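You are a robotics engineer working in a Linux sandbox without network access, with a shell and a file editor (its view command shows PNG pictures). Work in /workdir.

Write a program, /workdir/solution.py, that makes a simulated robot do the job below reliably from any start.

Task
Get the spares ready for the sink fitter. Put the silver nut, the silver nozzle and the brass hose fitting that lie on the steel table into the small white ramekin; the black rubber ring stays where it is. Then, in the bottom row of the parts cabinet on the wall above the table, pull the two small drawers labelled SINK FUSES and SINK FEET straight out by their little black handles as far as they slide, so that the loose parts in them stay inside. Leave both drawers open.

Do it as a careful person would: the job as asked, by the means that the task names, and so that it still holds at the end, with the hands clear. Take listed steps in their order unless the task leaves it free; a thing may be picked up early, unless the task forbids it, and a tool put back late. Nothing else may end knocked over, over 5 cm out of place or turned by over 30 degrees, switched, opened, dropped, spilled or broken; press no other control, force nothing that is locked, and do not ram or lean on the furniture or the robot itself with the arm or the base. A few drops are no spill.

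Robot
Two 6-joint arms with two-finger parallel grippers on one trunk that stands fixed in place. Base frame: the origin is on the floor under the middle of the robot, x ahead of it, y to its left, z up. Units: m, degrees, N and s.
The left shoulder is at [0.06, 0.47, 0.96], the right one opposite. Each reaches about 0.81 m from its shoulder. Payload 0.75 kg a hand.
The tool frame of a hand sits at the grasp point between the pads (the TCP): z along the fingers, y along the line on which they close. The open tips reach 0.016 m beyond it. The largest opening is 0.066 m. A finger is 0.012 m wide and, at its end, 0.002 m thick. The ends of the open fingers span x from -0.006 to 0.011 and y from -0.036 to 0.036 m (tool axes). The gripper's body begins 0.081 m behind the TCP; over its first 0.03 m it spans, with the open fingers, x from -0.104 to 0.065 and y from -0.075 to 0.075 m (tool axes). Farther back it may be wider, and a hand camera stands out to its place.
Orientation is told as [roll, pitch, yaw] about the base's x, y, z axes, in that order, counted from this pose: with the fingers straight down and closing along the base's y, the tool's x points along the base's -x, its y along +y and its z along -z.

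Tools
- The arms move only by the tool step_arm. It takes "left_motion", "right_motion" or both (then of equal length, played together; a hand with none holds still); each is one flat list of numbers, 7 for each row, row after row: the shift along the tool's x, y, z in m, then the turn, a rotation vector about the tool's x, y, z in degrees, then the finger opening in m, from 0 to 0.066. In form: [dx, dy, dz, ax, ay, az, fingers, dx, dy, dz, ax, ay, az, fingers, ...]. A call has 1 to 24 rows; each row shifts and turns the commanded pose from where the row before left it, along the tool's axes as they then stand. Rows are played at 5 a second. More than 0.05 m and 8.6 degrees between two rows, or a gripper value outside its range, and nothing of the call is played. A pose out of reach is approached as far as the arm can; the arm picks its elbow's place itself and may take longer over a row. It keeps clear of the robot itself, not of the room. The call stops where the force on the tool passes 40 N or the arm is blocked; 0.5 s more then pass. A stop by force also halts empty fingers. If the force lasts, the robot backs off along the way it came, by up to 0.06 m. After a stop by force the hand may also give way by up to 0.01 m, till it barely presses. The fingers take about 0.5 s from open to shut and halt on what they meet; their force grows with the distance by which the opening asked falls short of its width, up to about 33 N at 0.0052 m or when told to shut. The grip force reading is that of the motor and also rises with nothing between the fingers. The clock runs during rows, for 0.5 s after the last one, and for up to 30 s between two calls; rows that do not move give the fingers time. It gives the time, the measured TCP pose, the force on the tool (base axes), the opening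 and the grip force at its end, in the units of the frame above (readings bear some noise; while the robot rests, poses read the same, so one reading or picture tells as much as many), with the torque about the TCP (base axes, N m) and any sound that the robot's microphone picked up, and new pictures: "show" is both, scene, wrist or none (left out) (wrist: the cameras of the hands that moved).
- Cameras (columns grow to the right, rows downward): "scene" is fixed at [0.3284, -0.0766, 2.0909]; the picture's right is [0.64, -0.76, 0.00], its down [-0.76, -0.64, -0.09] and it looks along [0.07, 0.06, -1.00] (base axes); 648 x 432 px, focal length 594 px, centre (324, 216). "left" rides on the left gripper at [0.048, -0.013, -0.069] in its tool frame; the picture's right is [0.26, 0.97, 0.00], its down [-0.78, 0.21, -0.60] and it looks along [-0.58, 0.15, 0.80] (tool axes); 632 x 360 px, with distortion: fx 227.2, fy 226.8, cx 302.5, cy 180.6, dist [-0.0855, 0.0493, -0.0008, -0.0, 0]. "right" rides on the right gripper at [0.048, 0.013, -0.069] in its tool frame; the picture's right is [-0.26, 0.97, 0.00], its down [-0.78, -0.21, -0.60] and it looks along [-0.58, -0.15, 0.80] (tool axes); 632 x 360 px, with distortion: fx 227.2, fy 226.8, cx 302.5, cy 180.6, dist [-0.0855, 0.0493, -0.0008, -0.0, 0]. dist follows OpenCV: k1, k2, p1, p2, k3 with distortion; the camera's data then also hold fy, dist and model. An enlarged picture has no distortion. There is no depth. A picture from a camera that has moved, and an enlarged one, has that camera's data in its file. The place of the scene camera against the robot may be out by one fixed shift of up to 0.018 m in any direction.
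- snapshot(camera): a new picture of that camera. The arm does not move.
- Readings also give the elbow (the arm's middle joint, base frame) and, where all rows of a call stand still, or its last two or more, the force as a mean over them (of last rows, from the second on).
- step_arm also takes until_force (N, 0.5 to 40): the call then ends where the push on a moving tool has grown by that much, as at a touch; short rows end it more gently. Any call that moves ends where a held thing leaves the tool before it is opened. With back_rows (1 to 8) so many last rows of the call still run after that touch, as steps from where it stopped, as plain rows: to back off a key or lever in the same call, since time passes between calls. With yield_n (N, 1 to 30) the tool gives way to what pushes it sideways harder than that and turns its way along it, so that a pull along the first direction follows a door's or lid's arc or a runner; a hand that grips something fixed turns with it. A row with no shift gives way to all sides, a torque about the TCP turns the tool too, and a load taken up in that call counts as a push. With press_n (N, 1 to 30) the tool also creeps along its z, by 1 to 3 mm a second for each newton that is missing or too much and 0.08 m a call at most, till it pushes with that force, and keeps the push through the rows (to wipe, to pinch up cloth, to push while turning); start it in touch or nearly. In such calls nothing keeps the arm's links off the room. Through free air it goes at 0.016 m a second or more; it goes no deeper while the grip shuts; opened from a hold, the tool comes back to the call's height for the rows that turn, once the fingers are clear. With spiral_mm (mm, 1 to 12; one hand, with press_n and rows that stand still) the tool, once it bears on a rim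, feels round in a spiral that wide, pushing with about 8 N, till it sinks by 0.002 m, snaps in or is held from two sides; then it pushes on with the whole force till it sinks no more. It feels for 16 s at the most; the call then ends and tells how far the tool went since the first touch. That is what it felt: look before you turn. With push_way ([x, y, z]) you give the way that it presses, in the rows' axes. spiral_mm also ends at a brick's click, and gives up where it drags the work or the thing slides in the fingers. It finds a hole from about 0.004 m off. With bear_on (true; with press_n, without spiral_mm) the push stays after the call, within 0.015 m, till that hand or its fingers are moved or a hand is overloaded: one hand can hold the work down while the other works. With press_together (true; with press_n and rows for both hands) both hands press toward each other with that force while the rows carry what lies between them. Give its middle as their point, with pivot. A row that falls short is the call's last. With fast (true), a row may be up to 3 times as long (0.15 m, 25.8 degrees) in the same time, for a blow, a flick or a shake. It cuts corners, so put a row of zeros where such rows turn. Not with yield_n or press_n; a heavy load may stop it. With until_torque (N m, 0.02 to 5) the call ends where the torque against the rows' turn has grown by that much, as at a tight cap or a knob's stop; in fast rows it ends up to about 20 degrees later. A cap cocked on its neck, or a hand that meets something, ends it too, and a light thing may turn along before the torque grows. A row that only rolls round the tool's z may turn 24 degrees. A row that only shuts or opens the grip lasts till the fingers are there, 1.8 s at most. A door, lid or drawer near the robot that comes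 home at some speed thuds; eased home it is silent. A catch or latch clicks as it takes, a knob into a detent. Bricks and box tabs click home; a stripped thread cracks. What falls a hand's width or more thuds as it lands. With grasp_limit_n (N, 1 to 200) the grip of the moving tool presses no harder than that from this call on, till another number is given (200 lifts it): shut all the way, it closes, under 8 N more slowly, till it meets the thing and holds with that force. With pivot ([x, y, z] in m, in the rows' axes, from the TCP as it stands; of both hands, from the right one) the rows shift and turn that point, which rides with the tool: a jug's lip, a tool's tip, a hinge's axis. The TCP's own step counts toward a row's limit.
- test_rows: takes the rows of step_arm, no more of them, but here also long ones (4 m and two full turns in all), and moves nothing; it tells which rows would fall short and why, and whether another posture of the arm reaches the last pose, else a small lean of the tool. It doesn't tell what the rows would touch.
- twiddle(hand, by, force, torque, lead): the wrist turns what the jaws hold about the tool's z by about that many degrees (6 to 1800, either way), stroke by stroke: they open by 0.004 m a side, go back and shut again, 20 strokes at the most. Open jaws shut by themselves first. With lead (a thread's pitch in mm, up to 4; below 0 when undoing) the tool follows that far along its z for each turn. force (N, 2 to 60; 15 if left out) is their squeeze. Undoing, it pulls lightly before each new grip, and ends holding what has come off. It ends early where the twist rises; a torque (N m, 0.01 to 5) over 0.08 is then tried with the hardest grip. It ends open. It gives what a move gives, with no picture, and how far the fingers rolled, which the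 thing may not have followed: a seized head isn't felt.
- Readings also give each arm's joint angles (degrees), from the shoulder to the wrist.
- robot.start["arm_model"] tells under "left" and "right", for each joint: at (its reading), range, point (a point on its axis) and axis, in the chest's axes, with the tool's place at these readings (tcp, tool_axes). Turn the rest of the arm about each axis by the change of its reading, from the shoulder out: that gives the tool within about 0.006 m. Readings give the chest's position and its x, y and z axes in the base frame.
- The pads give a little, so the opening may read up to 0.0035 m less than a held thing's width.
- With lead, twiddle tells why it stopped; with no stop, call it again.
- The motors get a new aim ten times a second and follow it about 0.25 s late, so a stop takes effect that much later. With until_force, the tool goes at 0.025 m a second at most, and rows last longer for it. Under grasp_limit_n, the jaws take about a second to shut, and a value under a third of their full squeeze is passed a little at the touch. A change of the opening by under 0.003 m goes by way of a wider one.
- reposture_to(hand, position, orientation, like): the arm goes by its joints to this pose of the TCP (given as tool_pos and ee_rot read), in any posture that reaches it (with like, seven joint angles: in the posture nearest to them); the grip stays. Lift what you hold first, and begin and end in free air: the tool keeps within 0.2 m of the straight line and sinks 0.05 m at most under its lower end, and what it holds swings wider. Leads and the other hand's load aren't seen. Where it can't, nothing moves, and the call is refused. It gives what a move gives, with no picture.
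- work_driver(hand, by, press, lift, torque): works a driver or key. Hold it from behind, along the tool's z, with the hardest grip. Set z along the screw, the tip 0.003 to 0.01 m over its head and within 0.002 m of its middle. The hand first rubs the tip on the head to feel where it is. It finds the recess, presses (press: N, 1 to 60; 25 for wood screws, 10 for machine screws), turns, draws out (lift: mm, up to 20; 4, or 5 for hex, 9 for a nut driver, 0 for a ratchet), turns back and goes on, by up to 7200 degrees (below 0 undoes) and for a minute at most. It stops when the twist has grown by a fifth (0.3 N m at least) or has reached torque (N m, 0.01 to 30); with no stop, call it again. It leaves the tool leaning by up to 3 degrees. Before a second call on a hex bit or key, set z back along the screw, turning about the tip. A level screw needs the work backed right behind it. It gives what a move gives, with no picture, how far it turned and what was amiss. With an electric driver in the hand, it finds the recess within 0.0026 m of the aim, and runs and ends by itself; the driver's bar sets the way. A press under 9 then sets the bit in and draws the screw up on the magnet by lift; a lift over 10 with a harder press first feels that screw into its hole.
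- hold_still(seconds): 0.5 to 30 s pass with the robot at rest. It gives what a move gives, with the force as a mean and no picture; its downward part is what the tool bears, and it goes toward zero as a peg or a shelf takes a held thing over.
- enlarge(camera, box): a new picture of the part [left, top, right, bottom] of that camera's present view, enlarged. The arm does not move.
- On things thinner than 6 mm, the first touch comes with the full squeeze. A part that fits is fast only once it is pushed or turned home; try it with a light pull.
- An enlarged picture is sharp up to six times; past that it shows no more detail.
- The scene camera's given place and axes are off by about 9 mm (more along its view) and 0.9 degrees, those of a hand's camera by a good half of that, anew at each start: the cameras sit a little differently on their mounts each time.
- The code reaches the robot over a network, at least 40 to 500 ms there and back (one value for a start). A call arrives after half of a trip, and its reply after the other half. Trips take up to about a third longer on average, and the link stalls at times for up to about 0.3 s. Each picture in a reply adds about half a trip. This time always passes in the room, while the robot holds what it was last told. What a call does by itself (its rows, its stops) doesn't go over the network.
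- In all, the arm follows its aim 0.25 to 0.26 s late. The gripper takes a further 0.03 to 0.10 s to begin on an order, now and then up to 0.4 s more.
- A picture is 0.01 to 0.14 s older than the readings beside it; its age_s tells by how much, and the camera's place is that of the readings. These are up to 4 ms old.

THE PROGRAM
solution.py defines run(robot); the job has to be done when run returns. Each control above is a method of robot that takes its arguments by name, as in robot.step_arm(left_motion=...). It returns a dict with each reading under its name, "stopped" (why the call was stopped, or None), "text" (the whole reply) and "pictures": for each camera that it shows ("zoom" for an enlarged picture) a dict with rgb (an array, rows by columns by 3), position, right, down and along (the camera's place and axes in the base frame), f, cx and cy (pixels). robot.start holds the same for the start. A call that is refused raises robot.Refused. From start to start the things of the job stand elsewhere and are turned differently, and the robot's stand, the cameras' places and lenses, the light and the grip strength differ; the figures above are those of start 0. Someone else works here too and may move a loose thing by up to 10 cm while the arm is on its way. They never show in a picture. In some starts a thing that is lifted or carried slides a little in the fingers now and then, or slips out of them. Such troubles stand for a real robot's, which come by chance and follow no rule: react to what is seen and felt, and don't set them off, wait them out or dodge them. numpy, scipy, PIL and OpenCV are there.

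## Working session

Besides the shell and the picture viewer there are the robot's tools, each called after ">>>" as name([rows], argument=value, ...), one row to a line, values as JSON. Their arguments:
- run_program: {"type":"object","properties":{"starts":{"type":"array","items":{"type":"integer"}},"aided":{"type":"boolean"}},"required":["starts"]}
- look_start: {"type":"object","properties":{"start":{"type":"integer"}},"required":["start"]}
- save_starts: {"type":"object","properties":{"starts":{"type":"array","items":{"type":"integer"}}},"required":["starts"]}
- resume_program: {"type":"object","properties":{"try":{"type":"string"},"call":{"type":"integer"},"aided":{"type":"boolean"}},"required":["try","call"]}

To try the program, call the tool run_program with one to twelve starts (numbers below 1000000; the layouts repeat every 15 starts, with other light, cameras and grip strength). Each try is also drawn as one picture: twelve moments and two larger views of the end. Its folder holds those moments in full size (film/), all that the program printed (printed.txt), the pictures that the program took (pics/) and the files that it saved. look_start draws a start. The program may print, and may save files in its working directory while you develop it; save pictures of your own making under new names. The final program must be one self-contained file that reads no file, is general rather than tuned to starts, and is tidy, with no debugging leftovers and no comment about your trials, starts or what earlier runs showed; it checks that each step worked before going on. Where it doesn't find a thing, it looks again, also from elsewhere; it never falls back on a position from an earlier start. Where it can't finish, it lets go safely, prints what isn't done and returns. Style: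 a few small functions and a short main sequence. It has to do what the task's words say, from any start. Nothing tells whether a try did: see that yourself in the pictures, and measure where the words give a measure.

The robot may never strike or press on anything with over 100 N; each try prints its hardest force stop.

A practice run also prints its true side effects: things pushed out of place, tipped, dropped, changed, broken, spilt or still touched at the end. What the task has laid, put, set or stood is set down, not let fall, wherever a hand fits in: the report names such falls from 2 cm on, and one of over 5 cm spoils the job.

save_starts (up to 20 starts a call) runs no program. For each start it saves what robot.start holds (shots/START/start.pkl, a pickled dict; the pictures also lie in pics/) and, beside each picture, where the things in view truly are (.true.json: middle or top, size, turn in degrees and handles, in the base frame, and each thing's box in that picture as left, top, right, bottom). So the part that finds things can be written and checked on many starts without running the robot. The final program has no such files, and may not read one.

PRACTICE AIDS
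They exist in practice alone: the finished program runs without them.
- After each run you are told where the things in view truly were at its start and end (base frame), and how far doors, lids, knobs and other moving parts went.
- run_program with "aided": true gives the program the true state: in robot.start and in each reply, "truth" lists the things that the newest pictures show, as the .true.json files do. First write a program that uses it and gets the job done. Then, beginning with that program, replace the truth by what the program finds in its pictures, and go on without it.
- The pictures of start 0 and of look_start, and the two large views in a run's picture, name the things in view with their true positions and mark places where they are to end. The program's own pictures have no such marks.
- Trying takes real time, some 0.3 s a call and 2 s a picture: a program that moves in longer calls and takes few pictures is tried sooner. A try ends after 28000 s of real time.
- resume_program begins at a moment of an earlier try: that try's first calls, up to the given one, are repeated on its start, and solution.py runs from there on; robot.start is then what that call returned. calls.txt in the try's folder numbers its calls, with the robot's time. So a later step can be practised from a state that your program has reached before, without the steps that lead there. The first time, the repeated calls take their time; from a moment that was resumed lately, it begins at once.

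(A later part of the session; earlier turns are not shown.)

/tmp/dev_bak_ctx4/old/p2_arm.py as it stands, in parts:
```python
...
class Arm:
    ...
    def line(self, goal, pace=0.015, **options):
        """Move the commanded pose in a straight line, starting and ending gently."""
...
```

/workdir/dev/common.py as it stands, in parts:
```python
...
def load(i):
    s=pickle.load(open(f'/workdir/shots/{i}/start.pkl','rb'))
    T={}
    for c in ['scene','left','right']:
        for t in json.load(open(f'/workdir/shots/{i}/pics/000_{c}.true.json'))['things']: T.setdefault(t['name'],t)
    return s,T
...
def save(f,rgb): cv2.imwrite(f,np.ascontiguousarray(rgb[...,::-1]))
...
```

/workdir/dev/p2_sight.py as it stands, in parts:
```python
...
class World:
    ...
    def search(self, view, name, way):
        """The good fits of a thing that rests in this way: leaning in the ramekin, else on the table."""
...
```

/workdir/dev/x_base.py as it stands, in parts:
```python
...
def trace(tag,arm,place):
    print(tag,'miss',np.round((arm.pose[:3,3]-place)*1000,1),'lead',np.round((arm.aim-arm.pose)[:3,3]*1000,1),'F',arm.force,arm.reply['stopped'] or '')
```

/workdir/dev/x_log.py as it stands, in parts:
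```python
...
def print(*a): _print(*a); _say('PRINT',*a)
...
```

View /workdir/runs/033_start649/film.png

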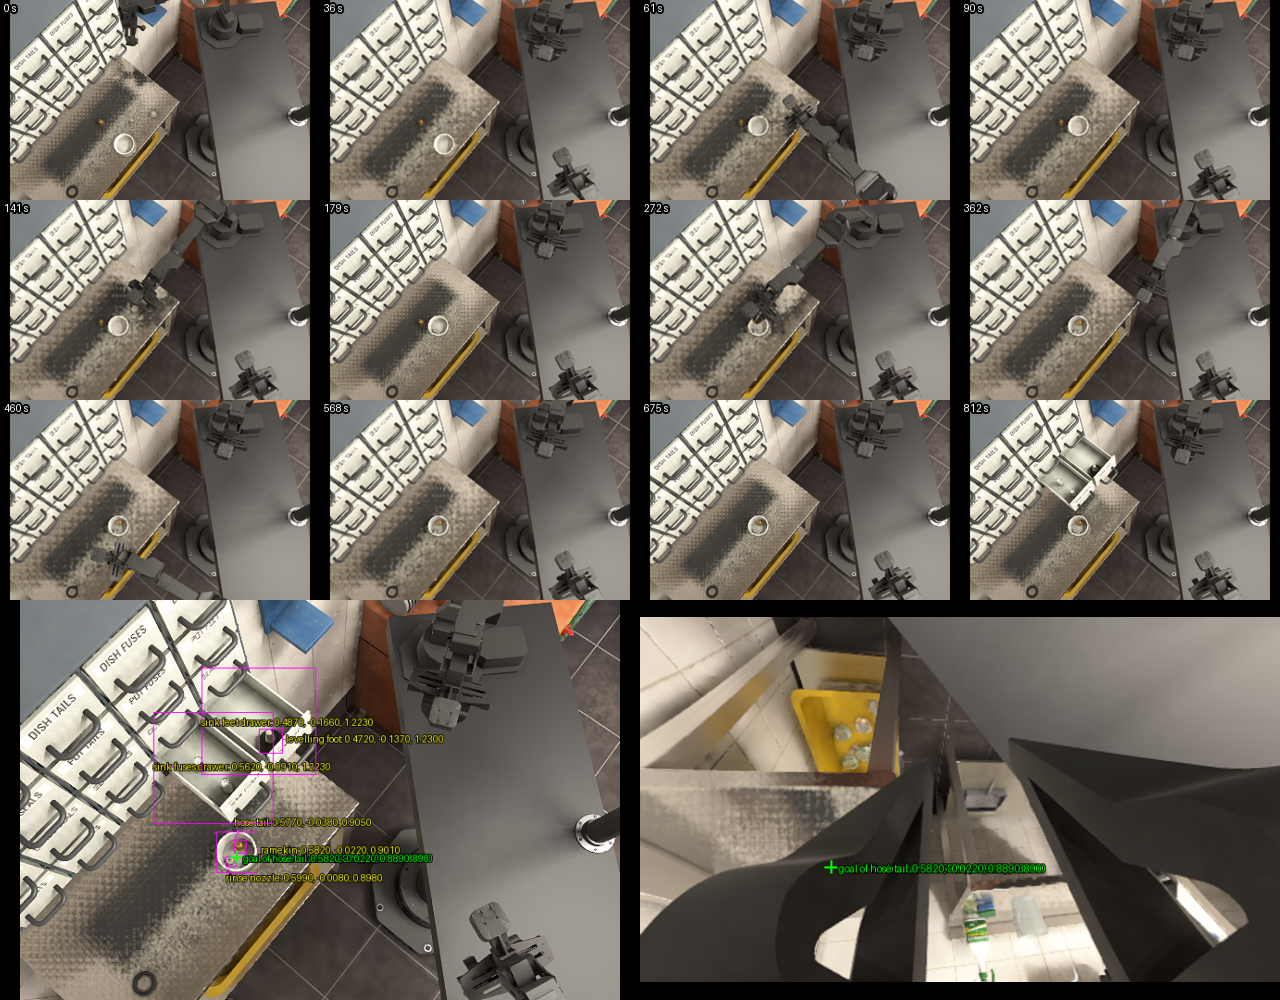

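```bash
cd /workdir/runs/033_start649; cat printed.txt | head; cut -c1-150 calls.txt | sed -n 1,110p; ls pics | head -80 | tr '\n' ' '
```

```text
the nut slipped out of the fingers
lost sight of the nut
lost sight of the nut
the nut is no longer where it was
Not done: the nut is not in the ramekin.
1 14.0 s step_arm
2 19.0 s step_arm
3 19.1 s enlarge
4 22.8 s step_arm
5 22.9 s enlarge
6 23.2 s snapshot
7 23.4 s enlarge
8 23.5 s enlarge
9 23.6 s enlarge
10 23.8 s enlarge
11 23.9 s enlarge
12 24.1 s enlarge
13 24.2 s enlarge
14 24.4 s enlarge
15 24.5 s enlarge
16 24.6 s enlarge
17 35.7 s step_arm
18 40.2 s step_arm
19 40.2 s enlarge
20 41.9 s step_arm
21 44.2 s step_arm
22 44.2 s enlarge
23 49.1 s step_arm
24 49.8 s step_arm
25 49.9 s enlarge
26 51.9 s step_arm
27 52.8 s step_arm
28 52.8 s enlarge
29 54.7 s step_arm
30 55.9 s step_arm
31 56.7 s step_arm
32 56.8 s enlarge
33 58.2 s step_arm
34 59.4 s step_arm
35 60.5 s step_arm
36 61.7 s step_arm
37 62.5 s step_arm
38 62.6 s enlarge
39 64.0 s step_arm
40 65.2 s step_arm
41 66.3 s step_arm
42 67.1 s step_arm
43 67.2 s enlarge
44 68.6 s step_arm
45 69.9 s step_arm
46 70.7 s step_arm
47 70.8 s enlarge
48 72.4 s step_arm
49 74.2 s step_arm
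50 81.3 s step_arm
51 81.4 s enlarge
52 83.9 s step_arm
53 83.9 s enlarge
54 84.2 s enlarge
55 86.2 s step_arm
56 89.8 s step_arm
57 89.9 s snapshot
58 90.1 s enlarge
59 90.3 s enlarge
60 90.4 s enlarge
61 90.5 s enlarge
62 90.7 s enlarge
63 90.8 s enlarge
64 90.9 s enlarge
65 91.1 s enlarge
66 91.4 s enlarge
67 91.5 s enlarge
68 123.2 s step_arm
69 130.3 s step_arm
70 130.3 s enlarge
71 132.0 s step_arm
72 134.5 s step_arm
73 134.6 s enlarge
74 134.9 s enlarge
75 140.7 s step_arm
76 141.6 s step_arm
77 141.7 s enlarge
78 143.6 s step_arm
79 144.4 s step_arm
80 144.5 s enlarge
81 146.2 s step_arm
82 147.1 s step_arm
83 147.2 s enlarge
84 148.5 s step_arm
85 149.7 s step_arm
86 150.8 s step_arm
87 151.6 s step_arm
88 151.7 s enlarge
89 153.3 s step_arm
90 155.2 s step_arm
91 162.3 s step_arm
92 162.4 s enlarge
93 162.7 s enlarge
94 164.6 s step_arm
95 165.3 s step_arm
96 165.4 s enlarge
97 167.9 s step_arm
98 169.3 s step_arm
99 170.0 s step_arm
100 171.4 s step_arm
101 174.0 s step_arm
102 178.8 s step_arm
103 178.8 s snapshot
104 179.0 s enlarge
105 179.1 s enlarge
106 179.2 s enlarge
107 179.4 s enlarge
108 179.5 s enlarge
109 179.6 s enlarge
110 179.8 s enlarge
000_left.json 000_left.png 000_right.json 000_right.png 000_scene.json 000_scene.png 005_zoom.json 005_zoom.png 007_zoom.json 007_zoom.png 008_scene.json 008_scene.png 009_zoom.json 009_zoom.png 010_zoom.json 010_zoom.png 011_zoom.json 011_zoom.png 012_zoom.json 012_zoom.png 013_zoom.json 013_zoom.png 014_zoom.json 014_zoom.png 015_zoom.json 015_zoom.png 016_zoom.json 016_zoom.png 017_zoom.json 017_zoom.png 018_zoom.json 018_zoom.png 022_zoom.json 022_zoom.png 026_zoom.json 026_zoom.png 030_zoom.json 030_zoom.png 033_zoom.json 033_zoom.png 038_zoom.json 038_zoom.png 045_zoom.json 045_zoom.png 051_zoom.json 051_zoom.png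 055_zoom.json 055_zoom.png 061_zoom.json 061_zoom.png 063_zoom.json 063_zoom.png 064_zoom.json 064_zoom.png 068_scene.json 068_scene.png 069_zoom.json 069_zoom.png 070_zoom.json 070_zoom.png 071_zoom.json 071_zoom.png 072_zoom.json 072_zoom.png 073_zoom.json 073_zoom.png 074_zoom.json 074_zoom.png 075_zoom.json 075_zoom.png 076_zoom.json 076_zoom.png 077_zoom.json 077_zoom.png 078_zoom.json 078_zoom.png 083_zoom.json 083_zoom.png 086_zoom.json 086_zoom.png 
```

```bash
cd /workdir/runs/033_start649/pics; python3 - <<'E'
import json, numpy as np
from PIL import Image, ImageDraw
names=['022','026','055','061','063','064']
ims=[]
for n in names:
    d=json.load(open(f'{n}_zoom.json')); im=Image.open(f'{n}_zoom.png').convert('RGB')
    print(n, {k:(np.round(v,3).tolist() if not isinstance(v,str) else v) for k,v in d.items() if k in('position','along','f','time')})
    ImageDraw.Draw(im).text((5,5),n,fill=(255,255,0)); ims.append(im.resize((632,360)))
m=Image.new('RGB',(632*2,360*3))
for k,im in enumerate(ims): m.paste(im,(632*(k%2),360*(k//2)))
m.save('/tmp/m.png')
E
```

```text
022 {'position': [0.503, 0.137, 1.031], 'along': [0.819, -0.298, -0.49], 'f': 374.7}
026 {'position': [0.408, 0.047, 1.015], 'along': [0.614, -0.602, -0.51], 'f': 804.9}
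055 {'position': [0.376, -0.016, 0.935], 'along': [0.646, -0.688, -0.332], 'f': 748.0}
061 {'position': [0.505, 0.085, 0.996], 'along': [0.814, -0.482, -0.322], 'f': 367.3}
063 {'position': [0.427, 0.064, 1.038], 'along': [0.683, -0.54, -0.492], 'f': 529.1}
064 {'position': [0.427, 0.064, 1.038], 'along': [0.683, -0.54, -0.492], 'f': 325.7}
```

View /tmp/m.png

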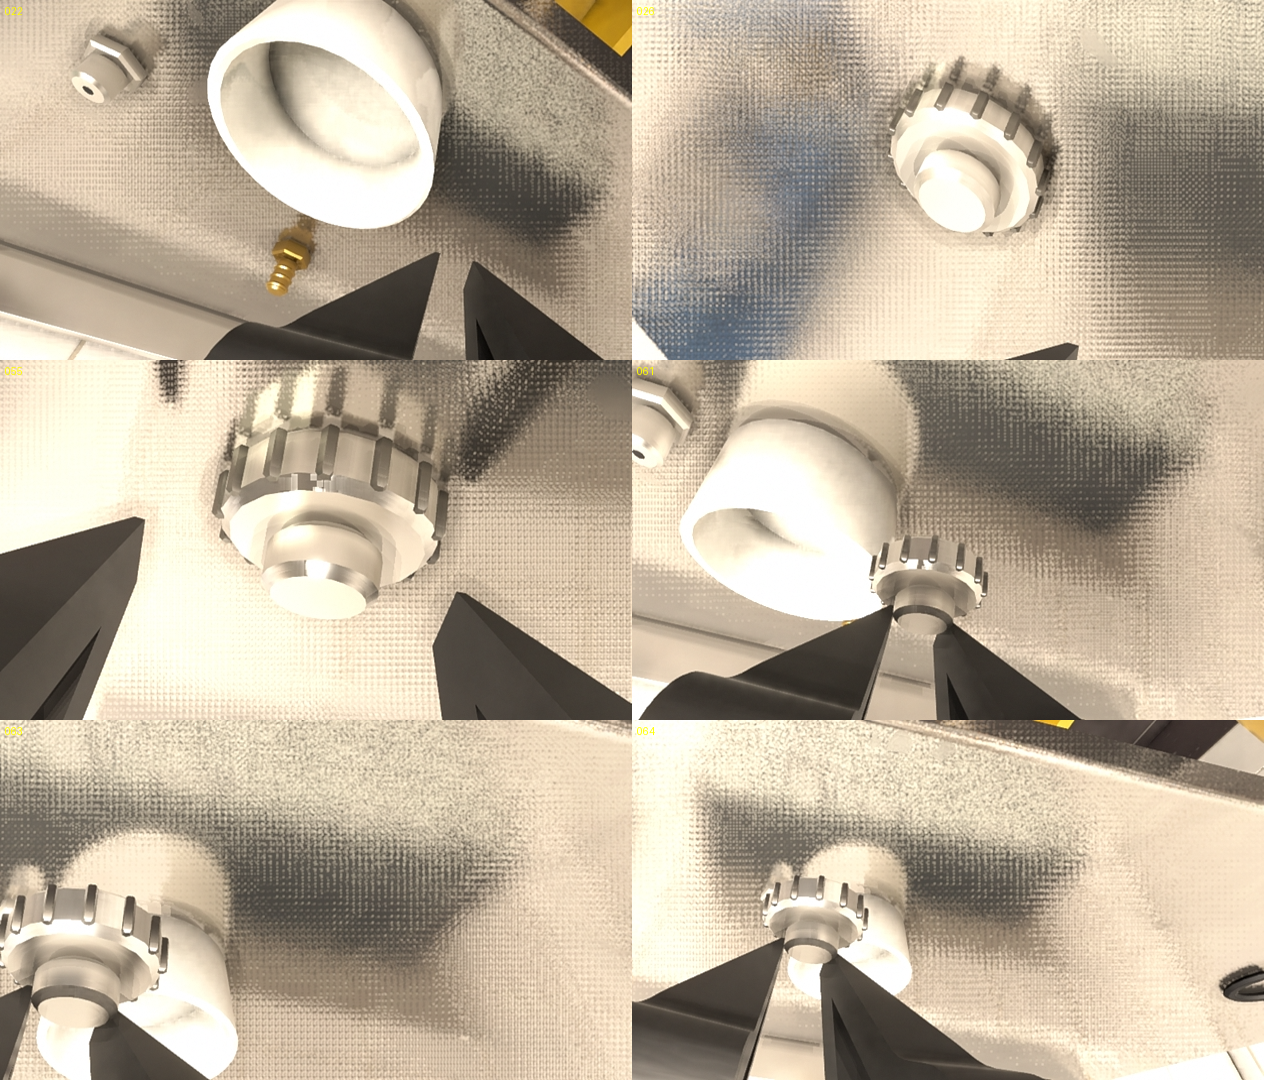

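```bash
cd /workdir/runs; for d in 0[12][0-9]_* 03*; do if grep -q "slipped" $d/printed.txt 2>/dev/null; then echo "$d: $(grep slipped $d/printed.txt | tr '\n' ';')"; fi; done; echo; ls -d 0* | sed 's/_.*//' | uniq -c | tr '\n' ' '
```

```text
014_start221: the hose fitting slipped out of the fingers;
018_start256: the nut slipped out of the fingers;the nozzle slipped out of the fingers;the hose fitting slipped out of the fingers;
018_start258: the nut slipped out of the fingers;the nozzle slipped out of the fingers;the hose fitting slipped out of the fingers;
018_start259: the nut slipped out of the fingers;the nozzle slipped out of the fingers;the hose fitting slipped out of the fingers;
018_start261: the nut slipped out of the fingers;the nozzle slipped out of the fingers;the hose fitting slipped out of the fingers;
018_start263: the nut slipped out of the fingers;the nut slipped out of the fingers;the nozzle slipped out of the fingers;the hose fitting slipped out of the fingers;
019_start271: the nut slipped out of the fingers;the nozzle slipped out of the fingers;the hose fitting slipped out of the fingers;
019_start273: the nut slipped out of the fingers;the nozzle slipped out of the fingers;the hose fitting slipped out of the fingers;
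019_start274: the nut slipped out of the fingers;the nozzle slipped out of the fingers;the hose fitting slipped out of the fingers;
019_start276: the nut slipped out of the fingers;the nozzle slipped out of the fingers;the hose fitting slipped out of the fingers;
019_start278: the nut slipped out of the fingers;the nozzle slipped out of the fingers;the hose fitting slipped out of the fingers;
019_start284: the nut slipped out of the fingers;the nozzle slipped out of the fingers;the hose fitting slipped out of the fingers;
027_start307: the nut slipped out of the fingers;
029_start610: the nut slipped out of the fingers;
029_start613: the nut slipped out of the fingers;
030_start14: the nut slipped out of the fingers;the nozzle slipped out of the fingers;the hose fitting slipped out of the fingers;
030_start4: the nut slipped out of the fingers;the nozzle slipped out of the fingers;the hose fitting slipped out of the fingers;
031_start631: the nut slipped out of the fingers;
033_start649: the nut slipped out of the fingers;

      1 002       1 003       1 004       2 005       1 006       3 007       1 008       3 009       3 010       3 011       1 012       6 013      11 014       1 015       8 016       8 017       8 018       8 019       8 027       8 028       8 029       4 030       8 031       8 032       8 033 # Notes (dev only)
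```

```bash
cd /workdir/dev; cat x_log.py; cat x_fault.py; cat faults.json
```

```text
# ================================================================ development log
import pickle as _pk, time as _time, traceback as _tb
_NAMES={'nut':'wash arm nut','nozzle':'rinse nozzle','hose fitting':'hose tail','ramekin':'ramekin'}
_LOG=[]; _S={'t':0,'n':0,'truth':{},'reply':None,'view':None}
def _mm(v): return np.round(np.asarray(v)*1000,1)
_OUT=open('trace.txt','w'); _print=print
def _say(*a): _print(f"[{_S['n']:3d} {_S['t']:6.1f}]",*a,flush=True,file=_OUT)
def print(*a): _print(*a); _say('PRINT',*a)
class _Robot:
    def __init__(s,r):
        s.r=r; s.start=r.start; s.Refused=r.Refused; s.note(r.start)
    def note(s,rep):
        _S['t']=rep.get('time',_S['t'])
        for t in rep.get('truth',[]) or []:
            o=_S['truth'].get(t['name']); _S['truth'][t['name']]=t
            if o and 'centre' in t and 'drawer' not in t['name'] and t['name']!=_S.get('held') and length(np.subtract(t['centre'],o['centre']))>0.003:
                _say('   TRUTH MOVED',t['name'],_mm(np.subtract(t['centre'],o['centre'])),'tilt',t.get('tilt'))
    def __getattr__(s,k):
        def f(**kw):
            rep=getattr(s.r,k)(**kw); _S['n']+=1; s.note(rep)
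            if k not in('enlarge','snapshot'):
                _S['reply']=rep
                if rep['stopped'] or 'short' in rep['text']: _say('   STOP',rep['stopped'],'|',rep['text'][:300].replace('\n',' / ') if not rep['stopped'] else '')
                for key in rep:
                    if 'sound' in key and rep[key]: _say('   SOUND',key,rep[key])
            return rep
        return f
def _keep(tag,view,items=(),**kw):
    e=dict(n=_S['n'],tag=tag,jpg=cv2.imencode('.jpg',view.rgb[...,::-1],[1,96])[1],f=view.f,centre=view.centre,pose=view.pose,pts=[view.project(view.outline(sh,p)[0]).astype(np.float16) for sh,p in items],truth=dict(_S['truth']),**kw)
    _LOG.append(e); return len(_LOG)-1
def _wrap(owner,name,after=None,before=None):
    get,put=(owner.get,owner.__setitem__) if isinstance(owner,dict) else (lambda k:getattr(owner,k),lambda k,v:setattr(owner,k,v))
    old=get(name)
    def new(*a,**k):
        c=before(*a,**k) if before else None
        r=old(*a,**k)
        if after: after(r,c,*a,**k)
        return r
    put(name,new)
_G=globals(); _FITS=[]
_wrap(View,'fit',lambda r,c,v,shape,*a,**k:_FITS.append((shape,r)))
def _looked(r,c,*a,**k): _S['view']=r; _S['pose0']=r.pose; _FITS.clear()
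_wrap(Arm,'look',_looked); _wrap(World,'table_view',_looked)
def _st(arm):
    r=_S['reply'] or {}
    return f"lead {_mm((arm.aim-arm.reading)[:3,3])} F {r.get(arm.side+'_force')} w {arm.width} bend {np.degrees(inverse(arm.side,arm.reading)[2]):.0f}"
def _desc(arm,P):
    q=np.degrees(arm.joints(P)); return f"at {_mm(P[:3,3])} pitch {np.degrees(np.arcsin(-P[2,2])):.0f} q {np.round(q)}"
def _seen(kind,fit,arm,name,guess,reach,ok):
    sh=SHAPES[name]
    i=_keep(f"{kind} {name} {fit.score:.2f}{'' if ok else ' NO'}",_S['view'],[(sh,fit.pose)],name=name,guess=guess,fit=fit.pose,hand=arm.pose,q=arm.angles,side=arm.side,width=arm.width,reach=reach,load=arm.load,room=arm.world.room)
    _say(f"  {kind}#{i} {name} r{reach*1000:.0f} score {fit.score:.2f} {'' if ok else 'NONE'} shift {_mm(apply(fit.pose,sh.middle)-apply(guess,sh.middle))} tilt {np.degrees(np.arccos(min(fit.pose[2,2],1))):.1f}")
_wrap(_G,'find',lambda r,c,arm,name,place,reach:_seen('find',r if r.score else best_of([f for _,f in _FITS])[0],arm,name,SHAPES[name].resting(place),reach,r.score))
_wrap(_G,'track',lambda r,c,arm,name,pose,reach,tilt:_seen('load' if tilt>10 else 'track',r,arm,name,pose,reach,1))
def _cal(r,c,arm):
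    if c<0.9 and arm.width>0.04:
        i=_keep(f"fingers {_FITS[-1][1].score:.2f}",_S['view'],[(_FITS[-1][0],_FITS[-1][1].pose)])
        _say(f"  calibrate#{i} {arm.side} {_FITS[-1][1].score:.2f} mount {_mm(arm.mount.pose[:3,3])}")
_wrap(Arm,'calibrate',_cal,lambda arm:arm.mount.score)
def _survey(r,c,w,names=SHAPES):
    i=_keep('survey',_S['view'],[(SHAPES[n],f.pose) for n,f in r.items()],room=w.room,things=dict(w.things))
    def one(n,f):
        p=apply(f.pose,SHAPES[n].middle); t=_S['truth'].get(_NAMES.get(n))
        return f"{n[:4]} {f.score:.2f}"+(' IN' if n in w.stowed and n not in w.things else '')+(f" t{np.degrees(np.arccos(min(1,f.pose[2,2]))):.0f}" if f.pose[2,2]<.97 else '')+(f" e{np.round(_mm(p[:2]-t['centre'][:2]))}" if t else '')
    _say(f"survey#{i} cpu {_time.process_time()-c:.0f}s",'; '.join(one(n,f) for n,f in r.items()),*(['| MISSING',[n for n in names if n not in r]] if len(r)<len(names) else []))
_wrap(World,'survey',_survey,lambda *a:_time.process_time())
_wrap(World,'find_room',lambda r,c,w:_say('room',_mm(w.room[:3,3]),round(np.degrees(np.arctan2(w.room[1,0],w.room[0,0])),1)))
_wrap(Arm,'settle',lambda r,c,arm,goal,*a:_say(f"  settle {r} calls {_S['n']-c} miss {_mm((arm.pose-goal)[:3,3])} deg {degrees_apart(arm.pose,goal):.1f}",_st(arm)),lambda *a:_S['n'])
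_wrap(Arm,'travel',lambda r,c,arm,goal,*a:_say(f" travel {arm.side} {_desc(arm,goal)} miss {_mm((arm.pose-goal)[:3,3])}",_st(arm)))
_wrap(Arm,'fingers',lambda r,c,arm,o:_say(f"  fingers {o:.4f} moved {_mm(arm.pose[:3,3]-c)}",_st(arm)),lambda arm,o:arm.pose[:3,3])
for _n in ('pick_up','put_in_ramekin','put_on_table','set_down','scout','pull_drawer','find_drawers'):
    _wrap(_G,_n,None,lambda arm,*a,_n=_n:_say('==',_n,getattr(arm,'side',''),[x for x in a if isinstance(x,(str,int))]))
def _rel(r,c,arm):
    low=apply(r@arm.load[1],SHAPES[arm.load[0]].hull)[:,2].min()-FLOOR_Z
    _say(f"  release plan fall {low*1000:.0f} slot {_mm((apply(r,arm.load[1][:3,3])-arm.world.middle('ramekin'))[:2])} held {_mm(arm.load[1][:3,3])}",_desc(arm,r))
_wrap(_G,'release_pose',_rel)
_wrap(Arm,'lower',lambda r,c,arm,goal:_say(f"  lower miss {_mm((arm.pose-goal)[:3,3])}",_st(arm)))
def _err(arm): return f"offsets {np.degrees(arm.offsets).round(1)} shift {_mm(arm.shift)}"
_wrap(_G,'spot',lambda r,c,arm,*a:_say("  spot",r,_err(arm)))
_wrap(Arm,'pause',lambda r,c,arm:_say(f"  pause moved {_mm((arm.pose-c)[:3,3])}"),lambda arm:arm.pose)
_wrap(_G,'pick_up',lambda r,c,arm,*a:_say("  picked",_err(arm)))
_wrap(Arm,'fingers',None,lambda arm,o:o==0 and _S.update(held=_NAMES.get(_S.get('want'))))
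_wrap(_G,'pick_up',None,lambda arm,name:_S.update(want=name,held=None))
def _letgo(arm):
    n,held=arm.load; T=_S['truth']; w=arm.world
    if _NAMES[n] in T and 'ramekin' in w.things and 'ramekin' in T:
        t=T[_NAMES[n]]; P=arm.pose@held
        _say(f" LETGO {n} believed {_mm((apply(P,SHAPES[n].middle)-w.middle('ramekin'))[:2])} gap {1000*(apply(P,SHAPES[n].hull)[:,2].min()-FLOOR_Z):.0f} tilt {np.degrees(np.arccos(min(1,P[2,2]))):.0f} true {_mm(np.subtract(t['centre'],T['ramekin']['centre'])[:2])} gap {1000*(t['foot_top_z'][0]-FLOOR_Z):.0f} tilt {t.get('tilt')}")
_wrap(_G,'let_go',lambda *a:_S.update(held=None),_letgo)
_wrap(Arm,'detour',lambda r,c,arm,end:abs(r[15]-(r[0]+r[-1])/2).max()>1e-6 and _say(f"  detour via {np.degrees(r[15]-(r[0]+r[-1])/2).round()} least gap {1000*arm.clearance(r,arm.grip).min():.0f}"))
_wrap(Arm,'glide',lambda r,c,arm,goal,*a:arm.grip==0 and not arm.load and _say(f"   pull {r} moved(room) {_mm((arm.pose-c)[:3,3]@arm.world.room[:3,:3])}",_st(arm)),lambda arm,*a:arm.pose)
def _cab(arm,column,reach,tilt,old=sight_cabinet):
    before=arm.pose
    try: return old(arm,column,reach,tilt)
    finally:
        v=_S['view']; sh,f=_FITS[-1]
        i=_keep(f"cab{column} {f.score:.2f}",v,[(sh,f.pose)],room=arm.world.room,fit=f.pose,hand=before,q=arm.angles,side=arm.side,column=column,pulled=dict(arm.world.pulled))
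        _say(f"  cabinet#{i} col {column} score {f.score:.2f} moved(room) {_mm((arm.pose-before)[:3,3]@arm.world.room[:3,:3])} deg {degrees_apart(arm.pose,before):.1f}")
sight_cabinet=_cab
_wrap(_G,'label_misfit',lambda r,c,v,room,h,text:_say(f"  label#{_keep('label',v,room=room,handle=h) if text==LABELS[0] else ''} {text} {r:.2f}"))
def _meas(r,c,arm,column):
    sh,f=max(_FITS,key=lambda p:p[1].merit); i=_keep(f"out {f.score:.2f}",_S['view'],[(sh,f.pose)])
    _say(f"  drawer#{i} col {column} felt {c} seen {(np.linalg.inv(arm.world.room)@f.pose)[1,3]:.4f} score {f.score:.2f}")
_wrap(_G,'see_drawer',_meas,lambda arm,column:arm.world.pulled.get(column))
_wrap(_G,'draw_out',lambda r,c,arm,column:_say(f"  draw_out {r} felt {(arm.pose-c)[:3,3]@arm.world.room[:3,1]:.4f}",_st(arm)),lambda arm,column:arm.pose)
_wrap(_G,'find_corner',lambda r,c,arm,out:_say(f"  corner last phantom {_FITS[-1][1].score:.2f} {_err(arm)}"))
_wrap(Arm,'back_off',lambda r,c,arm:_S['n']>c[0] and _say(f"  back_off {arm.side} {_mm((arm.pose-c[1])[:3,3])}"),lambda arm:(_S['n'],arm.pose))
_run=run
def run(robot):
    np.set_printoptions(suppress=True,linewidth=250)
    try: _run(_Robot(robot))
    finally:
        import resource; _say('cpu',round(_time.process_time()),'MB',resource.getrusage(0).ru_maxrss//1024); _pk.dump(_LOG,open('log.pkl','wb'))

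# ================================================================ injected faults, to exercise the recovery code
import json as _json
_RAM=_json.load(open('/workdir/dev/ramekins.json')); _PLAN=[]
def _take(kind,name=None):
    for f in _PLAN:
        if f[0]==kind and f[1]==name: _PLAN.remove(f); _say('## FAULT',f); return f
def _drop(arm):
    arm.order('step_arm',**{arm.side+'_motion':[0,0,0,0,0,0,arm.width+0.014]*3}); _S['held']=None
    _say('   dropped from',_mm(arm.pose[:3,3]))
_oplay=Arm.play; _stage={'now':None}
def _play(arm,poses):
    if arm.load and _stage['now']=='carry' and len(poses)>6:
        f=_take('carry',arm.load[0])
        if f:
            k=max(1,int(len(poses)*f[2])); _oplay(arm,poses[:k]); _drop(arm); return _oplay(arm,poses[k-1:k+1])
    return _oplay(arm,poses)
Arm.play=_play
def _shift(w,name,d): w.things[name]=frame([d[0],d[1],0])@w.things[name]
def _after_pick(r,c,arm,name):
    _stage['now']='carry'
    if _take('lift',name): _drop(arm); arm.play([arm.aim]*2)
    f=_take('slide',name)
    if f: arm.load=name,frame(np.array(f[2]),rot('y',f[3]))@arm.load[1]
    f=_take('ramekin',name)
    if f: _shift(arm.world,'ramekin',f[2])
def _before_pick(arm,name):
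    _stage['now']=None
    f=_take('moved',name)
    if f: _shift(arm.world,name,f[2])
_wrap(_G,'pick_up',_after_pick,_before_pick)
def _after_face(r,c,arm,name,reach):
    _stage['now']=None
    if not r or (name=='ramekin' and not arm.load): return
    f=_take('late',name if name!='ramekin' else 'ramekin '+arm.load[0])
    if f: _shift(arm.world,name,f[2])
_wrap(_G,'spot',_after_face)
def _before_lower(arm,goal):
    if arm.load and _take('rim',arm.load[0]): _drop(arm)
_wrap(Arm,'lower',None,_before_lower)
_run2=run
def run(robot):
    c=[t['centre'][:2] for t in robot.start['truth'] if t['name']=='ramekin'][0]
    layout=min(_RAM,key=lambda k:length(np.subtract(_RAM[k],c)))
    _PLAN.extend(_json.load(open('/workdir/dev/faults.json')).get(layout,[]))
    if _take('nodrawers'): _G['open_drawers']=lambda arm:[]
    _run2(robot)
{"1": [["nodrawers", null], ["carry", "nut", 0.5], ["carry", "nozzle", 0.5], ["carry", "hose fitting", 0.5]], "3": [["nodrawers", null], ["carry", "nut", 0.3], ["carry", "nozzle", 0.8], ["carry", "hose fitting", 0.7]], "4": [["nodrawers", null], ["rim", "nut"], ["rim", "nozzle"], ["rim", "hose fitting"]], "10": [["nodrawers", null], ["ramekin", "nut", [0.04, -0.03]], ["ramekin", "nozzle", [-0.02, 0.01]], ["ramekin", "hose fitting", [0.05, -0.06]]], "12": [["nodrawers", null], ["ramekin", "nut", [0.0, 0.03]], ["ramekin", "nozzle", [0.06, 0.07]], ["ramekin", "hose fitting", [-0.012, 0.012]]], "14": [["nodrawers", null], ["carry", "nut", 0.7], ["carry", "nozzle", 0.7], ["carry", "hose fitting", 0.8]], "6": [["nodrawers", null], ["carry", "nut", 0.7], ["carry", "nozzle", 0.4], ["carry", "hose fitting", 0.6]], "8": [["nodrawers", null], ["carry", "nut", 0.5], ["carry", "nozzle", 0.6], ["carry", "hose fitting", 0.5]]}
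```

```bash
cd /workdir/runs; python3 - <<'E'
import glob,re,os
for d in sorted(glob.glob('016_*')+glob.glob('017_*')+glob.glob('02[789]_*')+glob.glob('031_*')):
    f=d+'/trace.txt'
    if not os.path.exists(f): continue
    out=[];name=None;t0=None
    for l in open(f):
        m=re.search(r"== pick_up (\w+) \['(.*)'\]",l)
        t=float(re.match(r'\[\s*\d+\s+([\d.]+)',l).group(1)) if re.match(r'\[\s*\d+\s+([\d.]+)',l) else None
        if m: name=m.group(1)[0].upper()+':'+m.group(2)[:4]
        m=re.search(r'fingers 0.0000 .* w ([\d.]+)',l)
        if m and name: out.append(f"{name} {1000*float(m.group(1)):.1f}"); t0=t; name=None
        if 'slipped' in l: out.append(f"<<SLIP +{t-t0:.1f}s>>")
    print(d,' | '.join(out))
E
```

```text
016_start218 R:nut 14.5 | R:nozz 12.7 | R:hose 11.7
016_start219 L:nut 14.4 | L:nozz 12.4 | R:hose 11.4
016_start220 L:nut 27.9 | L:nozz 12.6 | L:hose 11.7
016_start221 R:nut 14.4 | R:nozz 12.6 | R:hose 11.3
016_start222 R:nut 14.2 | L:nozz 12.5 | R:hose 11.2
016_start223 R:nut 14.5 | R:nozz 12.5 | R:hose 11.7
016_start225 L:nut 14.2 | L:nozz 12.4 | L:hose 11.7
016_start230 L:nut 14.4 | R:nozz 12.7 | L:hose 11.4
017_start241 L:nut 14.3 | R:nozz 12.6 | R:hose 11.3
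017_start242 R:nut 14.1 | R:nozz 12.8 | R:hose 11.2
017_start243 L:nut 13.5 | L:nozz 12.1 | L:hose 11.3
017_start244 L:nut 14.4 | L:nozz 12.5 | R:hose 11.4
017_start246 L:nut 27.9 | L:nozz 12.6 | L:hose 11.6
017_start247 L:nut 13.5 | L:nozz 12.2 | R:hose 11.3 | L:hose 11.7
017_start249 L:nut 13.8 | L:nozz 12.4 | R:hose 11.3 | L:hose 11.6
017_start254 R:nut 14.5 | L:nozz 12.0 | L:hose 11.4
027_start280 L:nut 14.4 | L:nozz 12.4 | L:hose 11.8
027_start300 L:nut 14.2 | L:nozz 11.9 | L:hose 11.6
027_start305 L:nut 14.0 | L:nozz 12.6 | L:hose 11.8
027_start307 L:nut 27.7 | <<SLIP +11.5s>> | L:nozz 12.6 | R:hose 11.4 | L:hose 11.2
027_start309 L:nut 14.1 | L:nozz 12.7 | R:hose 11.5 | L:hose 11.6
027_start311 R:nut 14.5 | R:nozz 12.7 | R:hose 11.3
027_start377 R:nut 14.4 | R:nozz 12.7 | R:hose 11.7
027_start501 L:nut 14.2 | R:nozz 12.3 | L:hose 11.4
028_start600 L:nut 14.1 | L:nozz 12.1 | R:hose 11.3
028_start601 L:nut 28.0 | R:nozz 12.4 | R:hose 11.2
028_start602 R:nut 14.6 | R:nozz 12.1 | R:hose 11.2
028_start603 L:nut 14.3 | L:nozz 12.3 | L:hose 11.4
028_start604 L:nut 14.4 | R:nozz 11.9 | R:hose 11.6
028_start605 L:nut 14.3 | L:nozz 12.4 | L:hose 11.2
028_start606 L:nut 14.4 | R:nozz 12.3 | L:hose 11.4
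028_start607 L:nut 27.8 | L:nozz 12.4 | R:hose 11.4 | L:hose 11.6
029_start608 R:nut 14.5 | R:nozz 12.4 | R:hose 11.5
029_start609 L:nut 27.9 | L:nozz 12.5 | R:hose 11.8 | L:hose 11.7
029_start610 L:nut 13.9 | <<SLIP +16.2s>> | L:nozz 12.3 | L:hose 11.8
029_start611 R:nut 14.4 | R:nozz 12.4 | R:hose 11.6
029_start612 R:nut 14.4 | L:nozz 12.4 | R:hose 11.2
029_start613 R:nut 25.3 | <<SLIP +4.2s>> | R:nozz 12.5 | R:hose 11.5 | R:nut 14.6
029_start614 R:nut 14.5 | L:nozz 12.6 | L:hose 11.7
029_start624 L:nut 13.9 | L:nozz 12.5 | R:hose 11.2 | L:hose 11.7
031_start307 L:nut 14.4 | L:nozz 12.4 | R:hose 11.4 | L:hose 11.5
031_start610 L:nut 13.9 | L:nozz 12.4 | L:hose 11.4
031_start625 L:nut 14.2 | L:nozz 12.5 | L:hose 11.2
031_start630 L:nut 14.4 | L:nozz 11.9 | R:hose 11.0
031_start631 L:nut 27.7 | <<SLIP +7.9s>> | R:nozz 12.5 | R:hose 11.3 | L:nut 29.0
031_start632 R:nut 14.3 | R:nozz 12.2 | R:hose 11.1
031_start633 L:nut 14.5 | L:nozz 12.7 | L:hose 11.3
031_start634 L:nut 14.6 | R:nozz 12.1 | R:hose 11.6
```

```bash
cd /workdir/runs; python3 - <<'E'
import glob,re,os
for d in sorted(glob.glob('02[789]_*')+glob.glob('031_*')):
    f=d+'/trace.txt'
    out=[];name=None;t0=None;want=None
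    for l in open(f):
        m=re.match(r'\[\s*\d+\s+([\d.]+)',l); t=float(m.group(1)) if m else None
        m=re.search(r"== pick_up (\w+) \['(.*)'\]",l)
        if m: want=m.group(2); name=None
        m=re.search(r'fingers ([\d.]+) .* w ([\d.]+)',l)
        if m and float(m.group(1))==0 and want=='nut': name='nut'; t0=t; want=None; out.append(f"grip {1000*float(m.group(2)):.1f}"); continue
        if m and name: out.append(f'open+{t-t0:.0f}s |'); name=None
        if name:
            m=re.search(r' w ([\d.]+)',l)
            if m: out.append(f"{1000*float(m.group(1)):.1f}")
            m=re.search(r'load#\d+ nut r\d+ score ([\d.]+)\s+shift \[(.*)\] tilt ([\d.]+)',l)
            if m: out.append(f"(+{t-t0:.0f}s s{m.group(1)} [{' '.join(m.group(2).split())}] t{m.group(3)})")
            if 'slipped' in l: out.append(f"<<SLIP +{t-t0:.1f}s>>"); name=None
    print(d[4:],' '.join(out))
E
```

```text
start280 grip 14.4 14.4 14.4 (+12s s0.56 [0.4 -0.1 -0.5] t3.5) 14.4 14.4 14.2 open+24s |
start300 grip 14.2 14.2 14.2 (+13s s0.61 [-1.1 1.1 -0.8] t6.5) 14.2 14.2 14.2 open+26s |
start305 grip 14.0 14.0 14.0 (+16s s0.47 [-1.1 1.5 0.7] t5.4) 14.0 14.0 14.0 open+33s |
start307 grip 27.7 27.7 <<SLIP +11.5s>>
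start309 grip 14.1 14.1 14.1 (+15s s0.48 [1.4 -0.6 -0.2] t4.6) 14.2 14.2 14.2 open+30s |
start311 grip 14.5 14.5 14.5 (+19s s0.53 [-0.2 -0.1 0.4] t1.1) 14.5 14.5 14.5 open+36s |
start377 grip 14.4 14.4 14.4 (+18s s0.51 [-1.6 0.6 1.4] t3.0) 14.4 14.4 14.4 open+34s |
start501 grip 14.2 14.2 14.2 (+12s s0.44 [-1.3 0.9 0.5] t9.7) 14.2 14.2 14.2 open+24s |
start600 grip 14.1 14.1 14.1 (+14s s0.51 [-1.1 0.9 0.3] t10.4) 14.1 14.1 14.1 open+29s |
start601 grip 28.0 28.0 28.0 (+13s s0.59 [0.5 -0. -0.1] t3.9) 28.0 28.0 28.0 open+32s |
start602 grip 14.6 14.6 (+10s s0.58 [-2.3 -1.5 0.3] t12.6) 14.6 14.6 14.6 open+20s |
start603 grip 14.3 14.3 14.3 (+13s s0.60 [0.2 0.2 -0.1] t5.4) 14.3 14.3 14.3 open+29s |
start604 grip 14.4 14.3 14.4 (+14s s0.55 [-0.3 0.3 0.3] t9.9) 14.3 14.3 14.4 open+28s |
start605 grip 14.3 14.3 14.3 (+16s s0.55 [1. -0.4 -0.3] t14.0) 14.3 14.3 14.3 open+31s |
start606 grip 14.4 14.4 14.4 (+14s s0.50 [-0.9 1.4 0.1] t9.6) 14.4 14.4 14.4 open+28s |
start607 grip 27.8 27.8 27.8 (+16s s0.48 [0.6 -0.4 -0.6] t9.1) 27.8 27.8 27.8 open+31s |
start608 grip 14.5 14.5 14.5 (+16s s0.47 [0.2 -0.3 -0.2] t11.3) 14.5 14.5 14.5 open+31s |
start609 grip 27.9 27.9 27.9 (+13s s0.43 [-1.4 0.1 1.1] t4.0) 27.9 27.9 27.9 open+26s |
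start610 grip 13.9 13.9 <<SLIP +16.2s>>
start611 grip 14.4 14.4 14.4 (+17s s0.58 [0.7 0. 2.] t1.0) 14.4 14.4 14.4 open+35s |
start612 grip 14.4 14.4 14.4 (+17s s0.52 [-0.4 -0.4 0.5] t10.3) 14.4 14.4 14.4 open+30s |
start613 grip 25.3 0.2 <<SLIP +4.2s>> grip 14.6 14.6 14.6 (+17s s0.53 [0.5 -0.4 -0.9] t2.7) 14.6 14.6 14.6 open+29s |
start614 grip 14.5 14.5 14.5 (+17s s0.58 [-0.1 -0.7 0.4] t11.4) 14.4 14.4 14.4 open+31s |
start624 grip 13.9 13.9 13.9 (+15s s0.53 [0.4 0.2 -0.2] t4.3) 13.9 13.9 13.8 open+28s |
start307 grip 14.4 14.4 14.4 (+11s s0.53 [-0.8 -0.1 0.8] t11.4) 14.3 14.3 14.3 open+24s |
start610 grip 13.9 13.9 (+9s s0.52 [0.4 -0.1 -0.6] t10.3) 13.9 13.9 14.4 open+20s |
start625 grip 14.2 14.2 (+9s s0.51 [0.1 -0.1 -0.7] t9.8) 14.2 14.2 14.2 open+18s |
start630 grip 14.4 14.0 14.0 (+13s s0.50 [-1.1 1.3 -3.] t14.0) 14.0 14.0 14.0 open+26s |
start631 grip 27.7 <<SLIP +7.9s>> grip 29.0 28.9 (+10s s0.50 [0.7 0.1 -0.1] t121.4) 28.9 28.9 28.9 open+23s |
start632 grip 14.3 14.3 (+11s s0.48 [-1.2 -1.2 -0.2] t8.3) 14.3 14.3 14.3 open+22s |
start633 grip 14.5 14.5 (+8s s0.53 [0.8 0. -0.4] t5.5) 14.5 14.5 14.5 open+18s |
start634 grip 14.6 14.6 14.6 (+11s s0.54 [-0.5 0.8 -0.2] t9.5) 14.6 14.6 14.6 open+21s |
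```

```bash
cd /workdir/runs/033_start649/pics; python3 - <<'E'
import json, numpy as np, cv2
def warp(n,f=900,c=None):
    d=json.load(open(f'{n}_zoom.json')); im=cv2.imread(f'{n}_zoom.png')
    s=f/d['f']; M=np.array([[s,0,c[0]-s*d['cx']],[0,s,c[1]-s*d['cy']]])
    o=cv2.warpAffine(im,M,(420,420),flags=cv2.INTER_CUBIC)
    for k in range(0,420,60): cv2.line(o,(k,0),(k,419),(0,255,0),1); cv2.line(o,(0,k),(419,k),(0,255,0),1)
    cv2.putText(o,n,(5,20),0,.7,(0,0,255),2); return o
d=json.load(open('061_zoom.json')); s=900/d['f']; c=(210-(295-d['cx'])*s,210-(240-d['cy'])*s)
cv2.imwrite('/tmp/m.png',np.hstack([warp(n,900,c) for n in('055','061','063')]))
E
```

```text
(no output)
```

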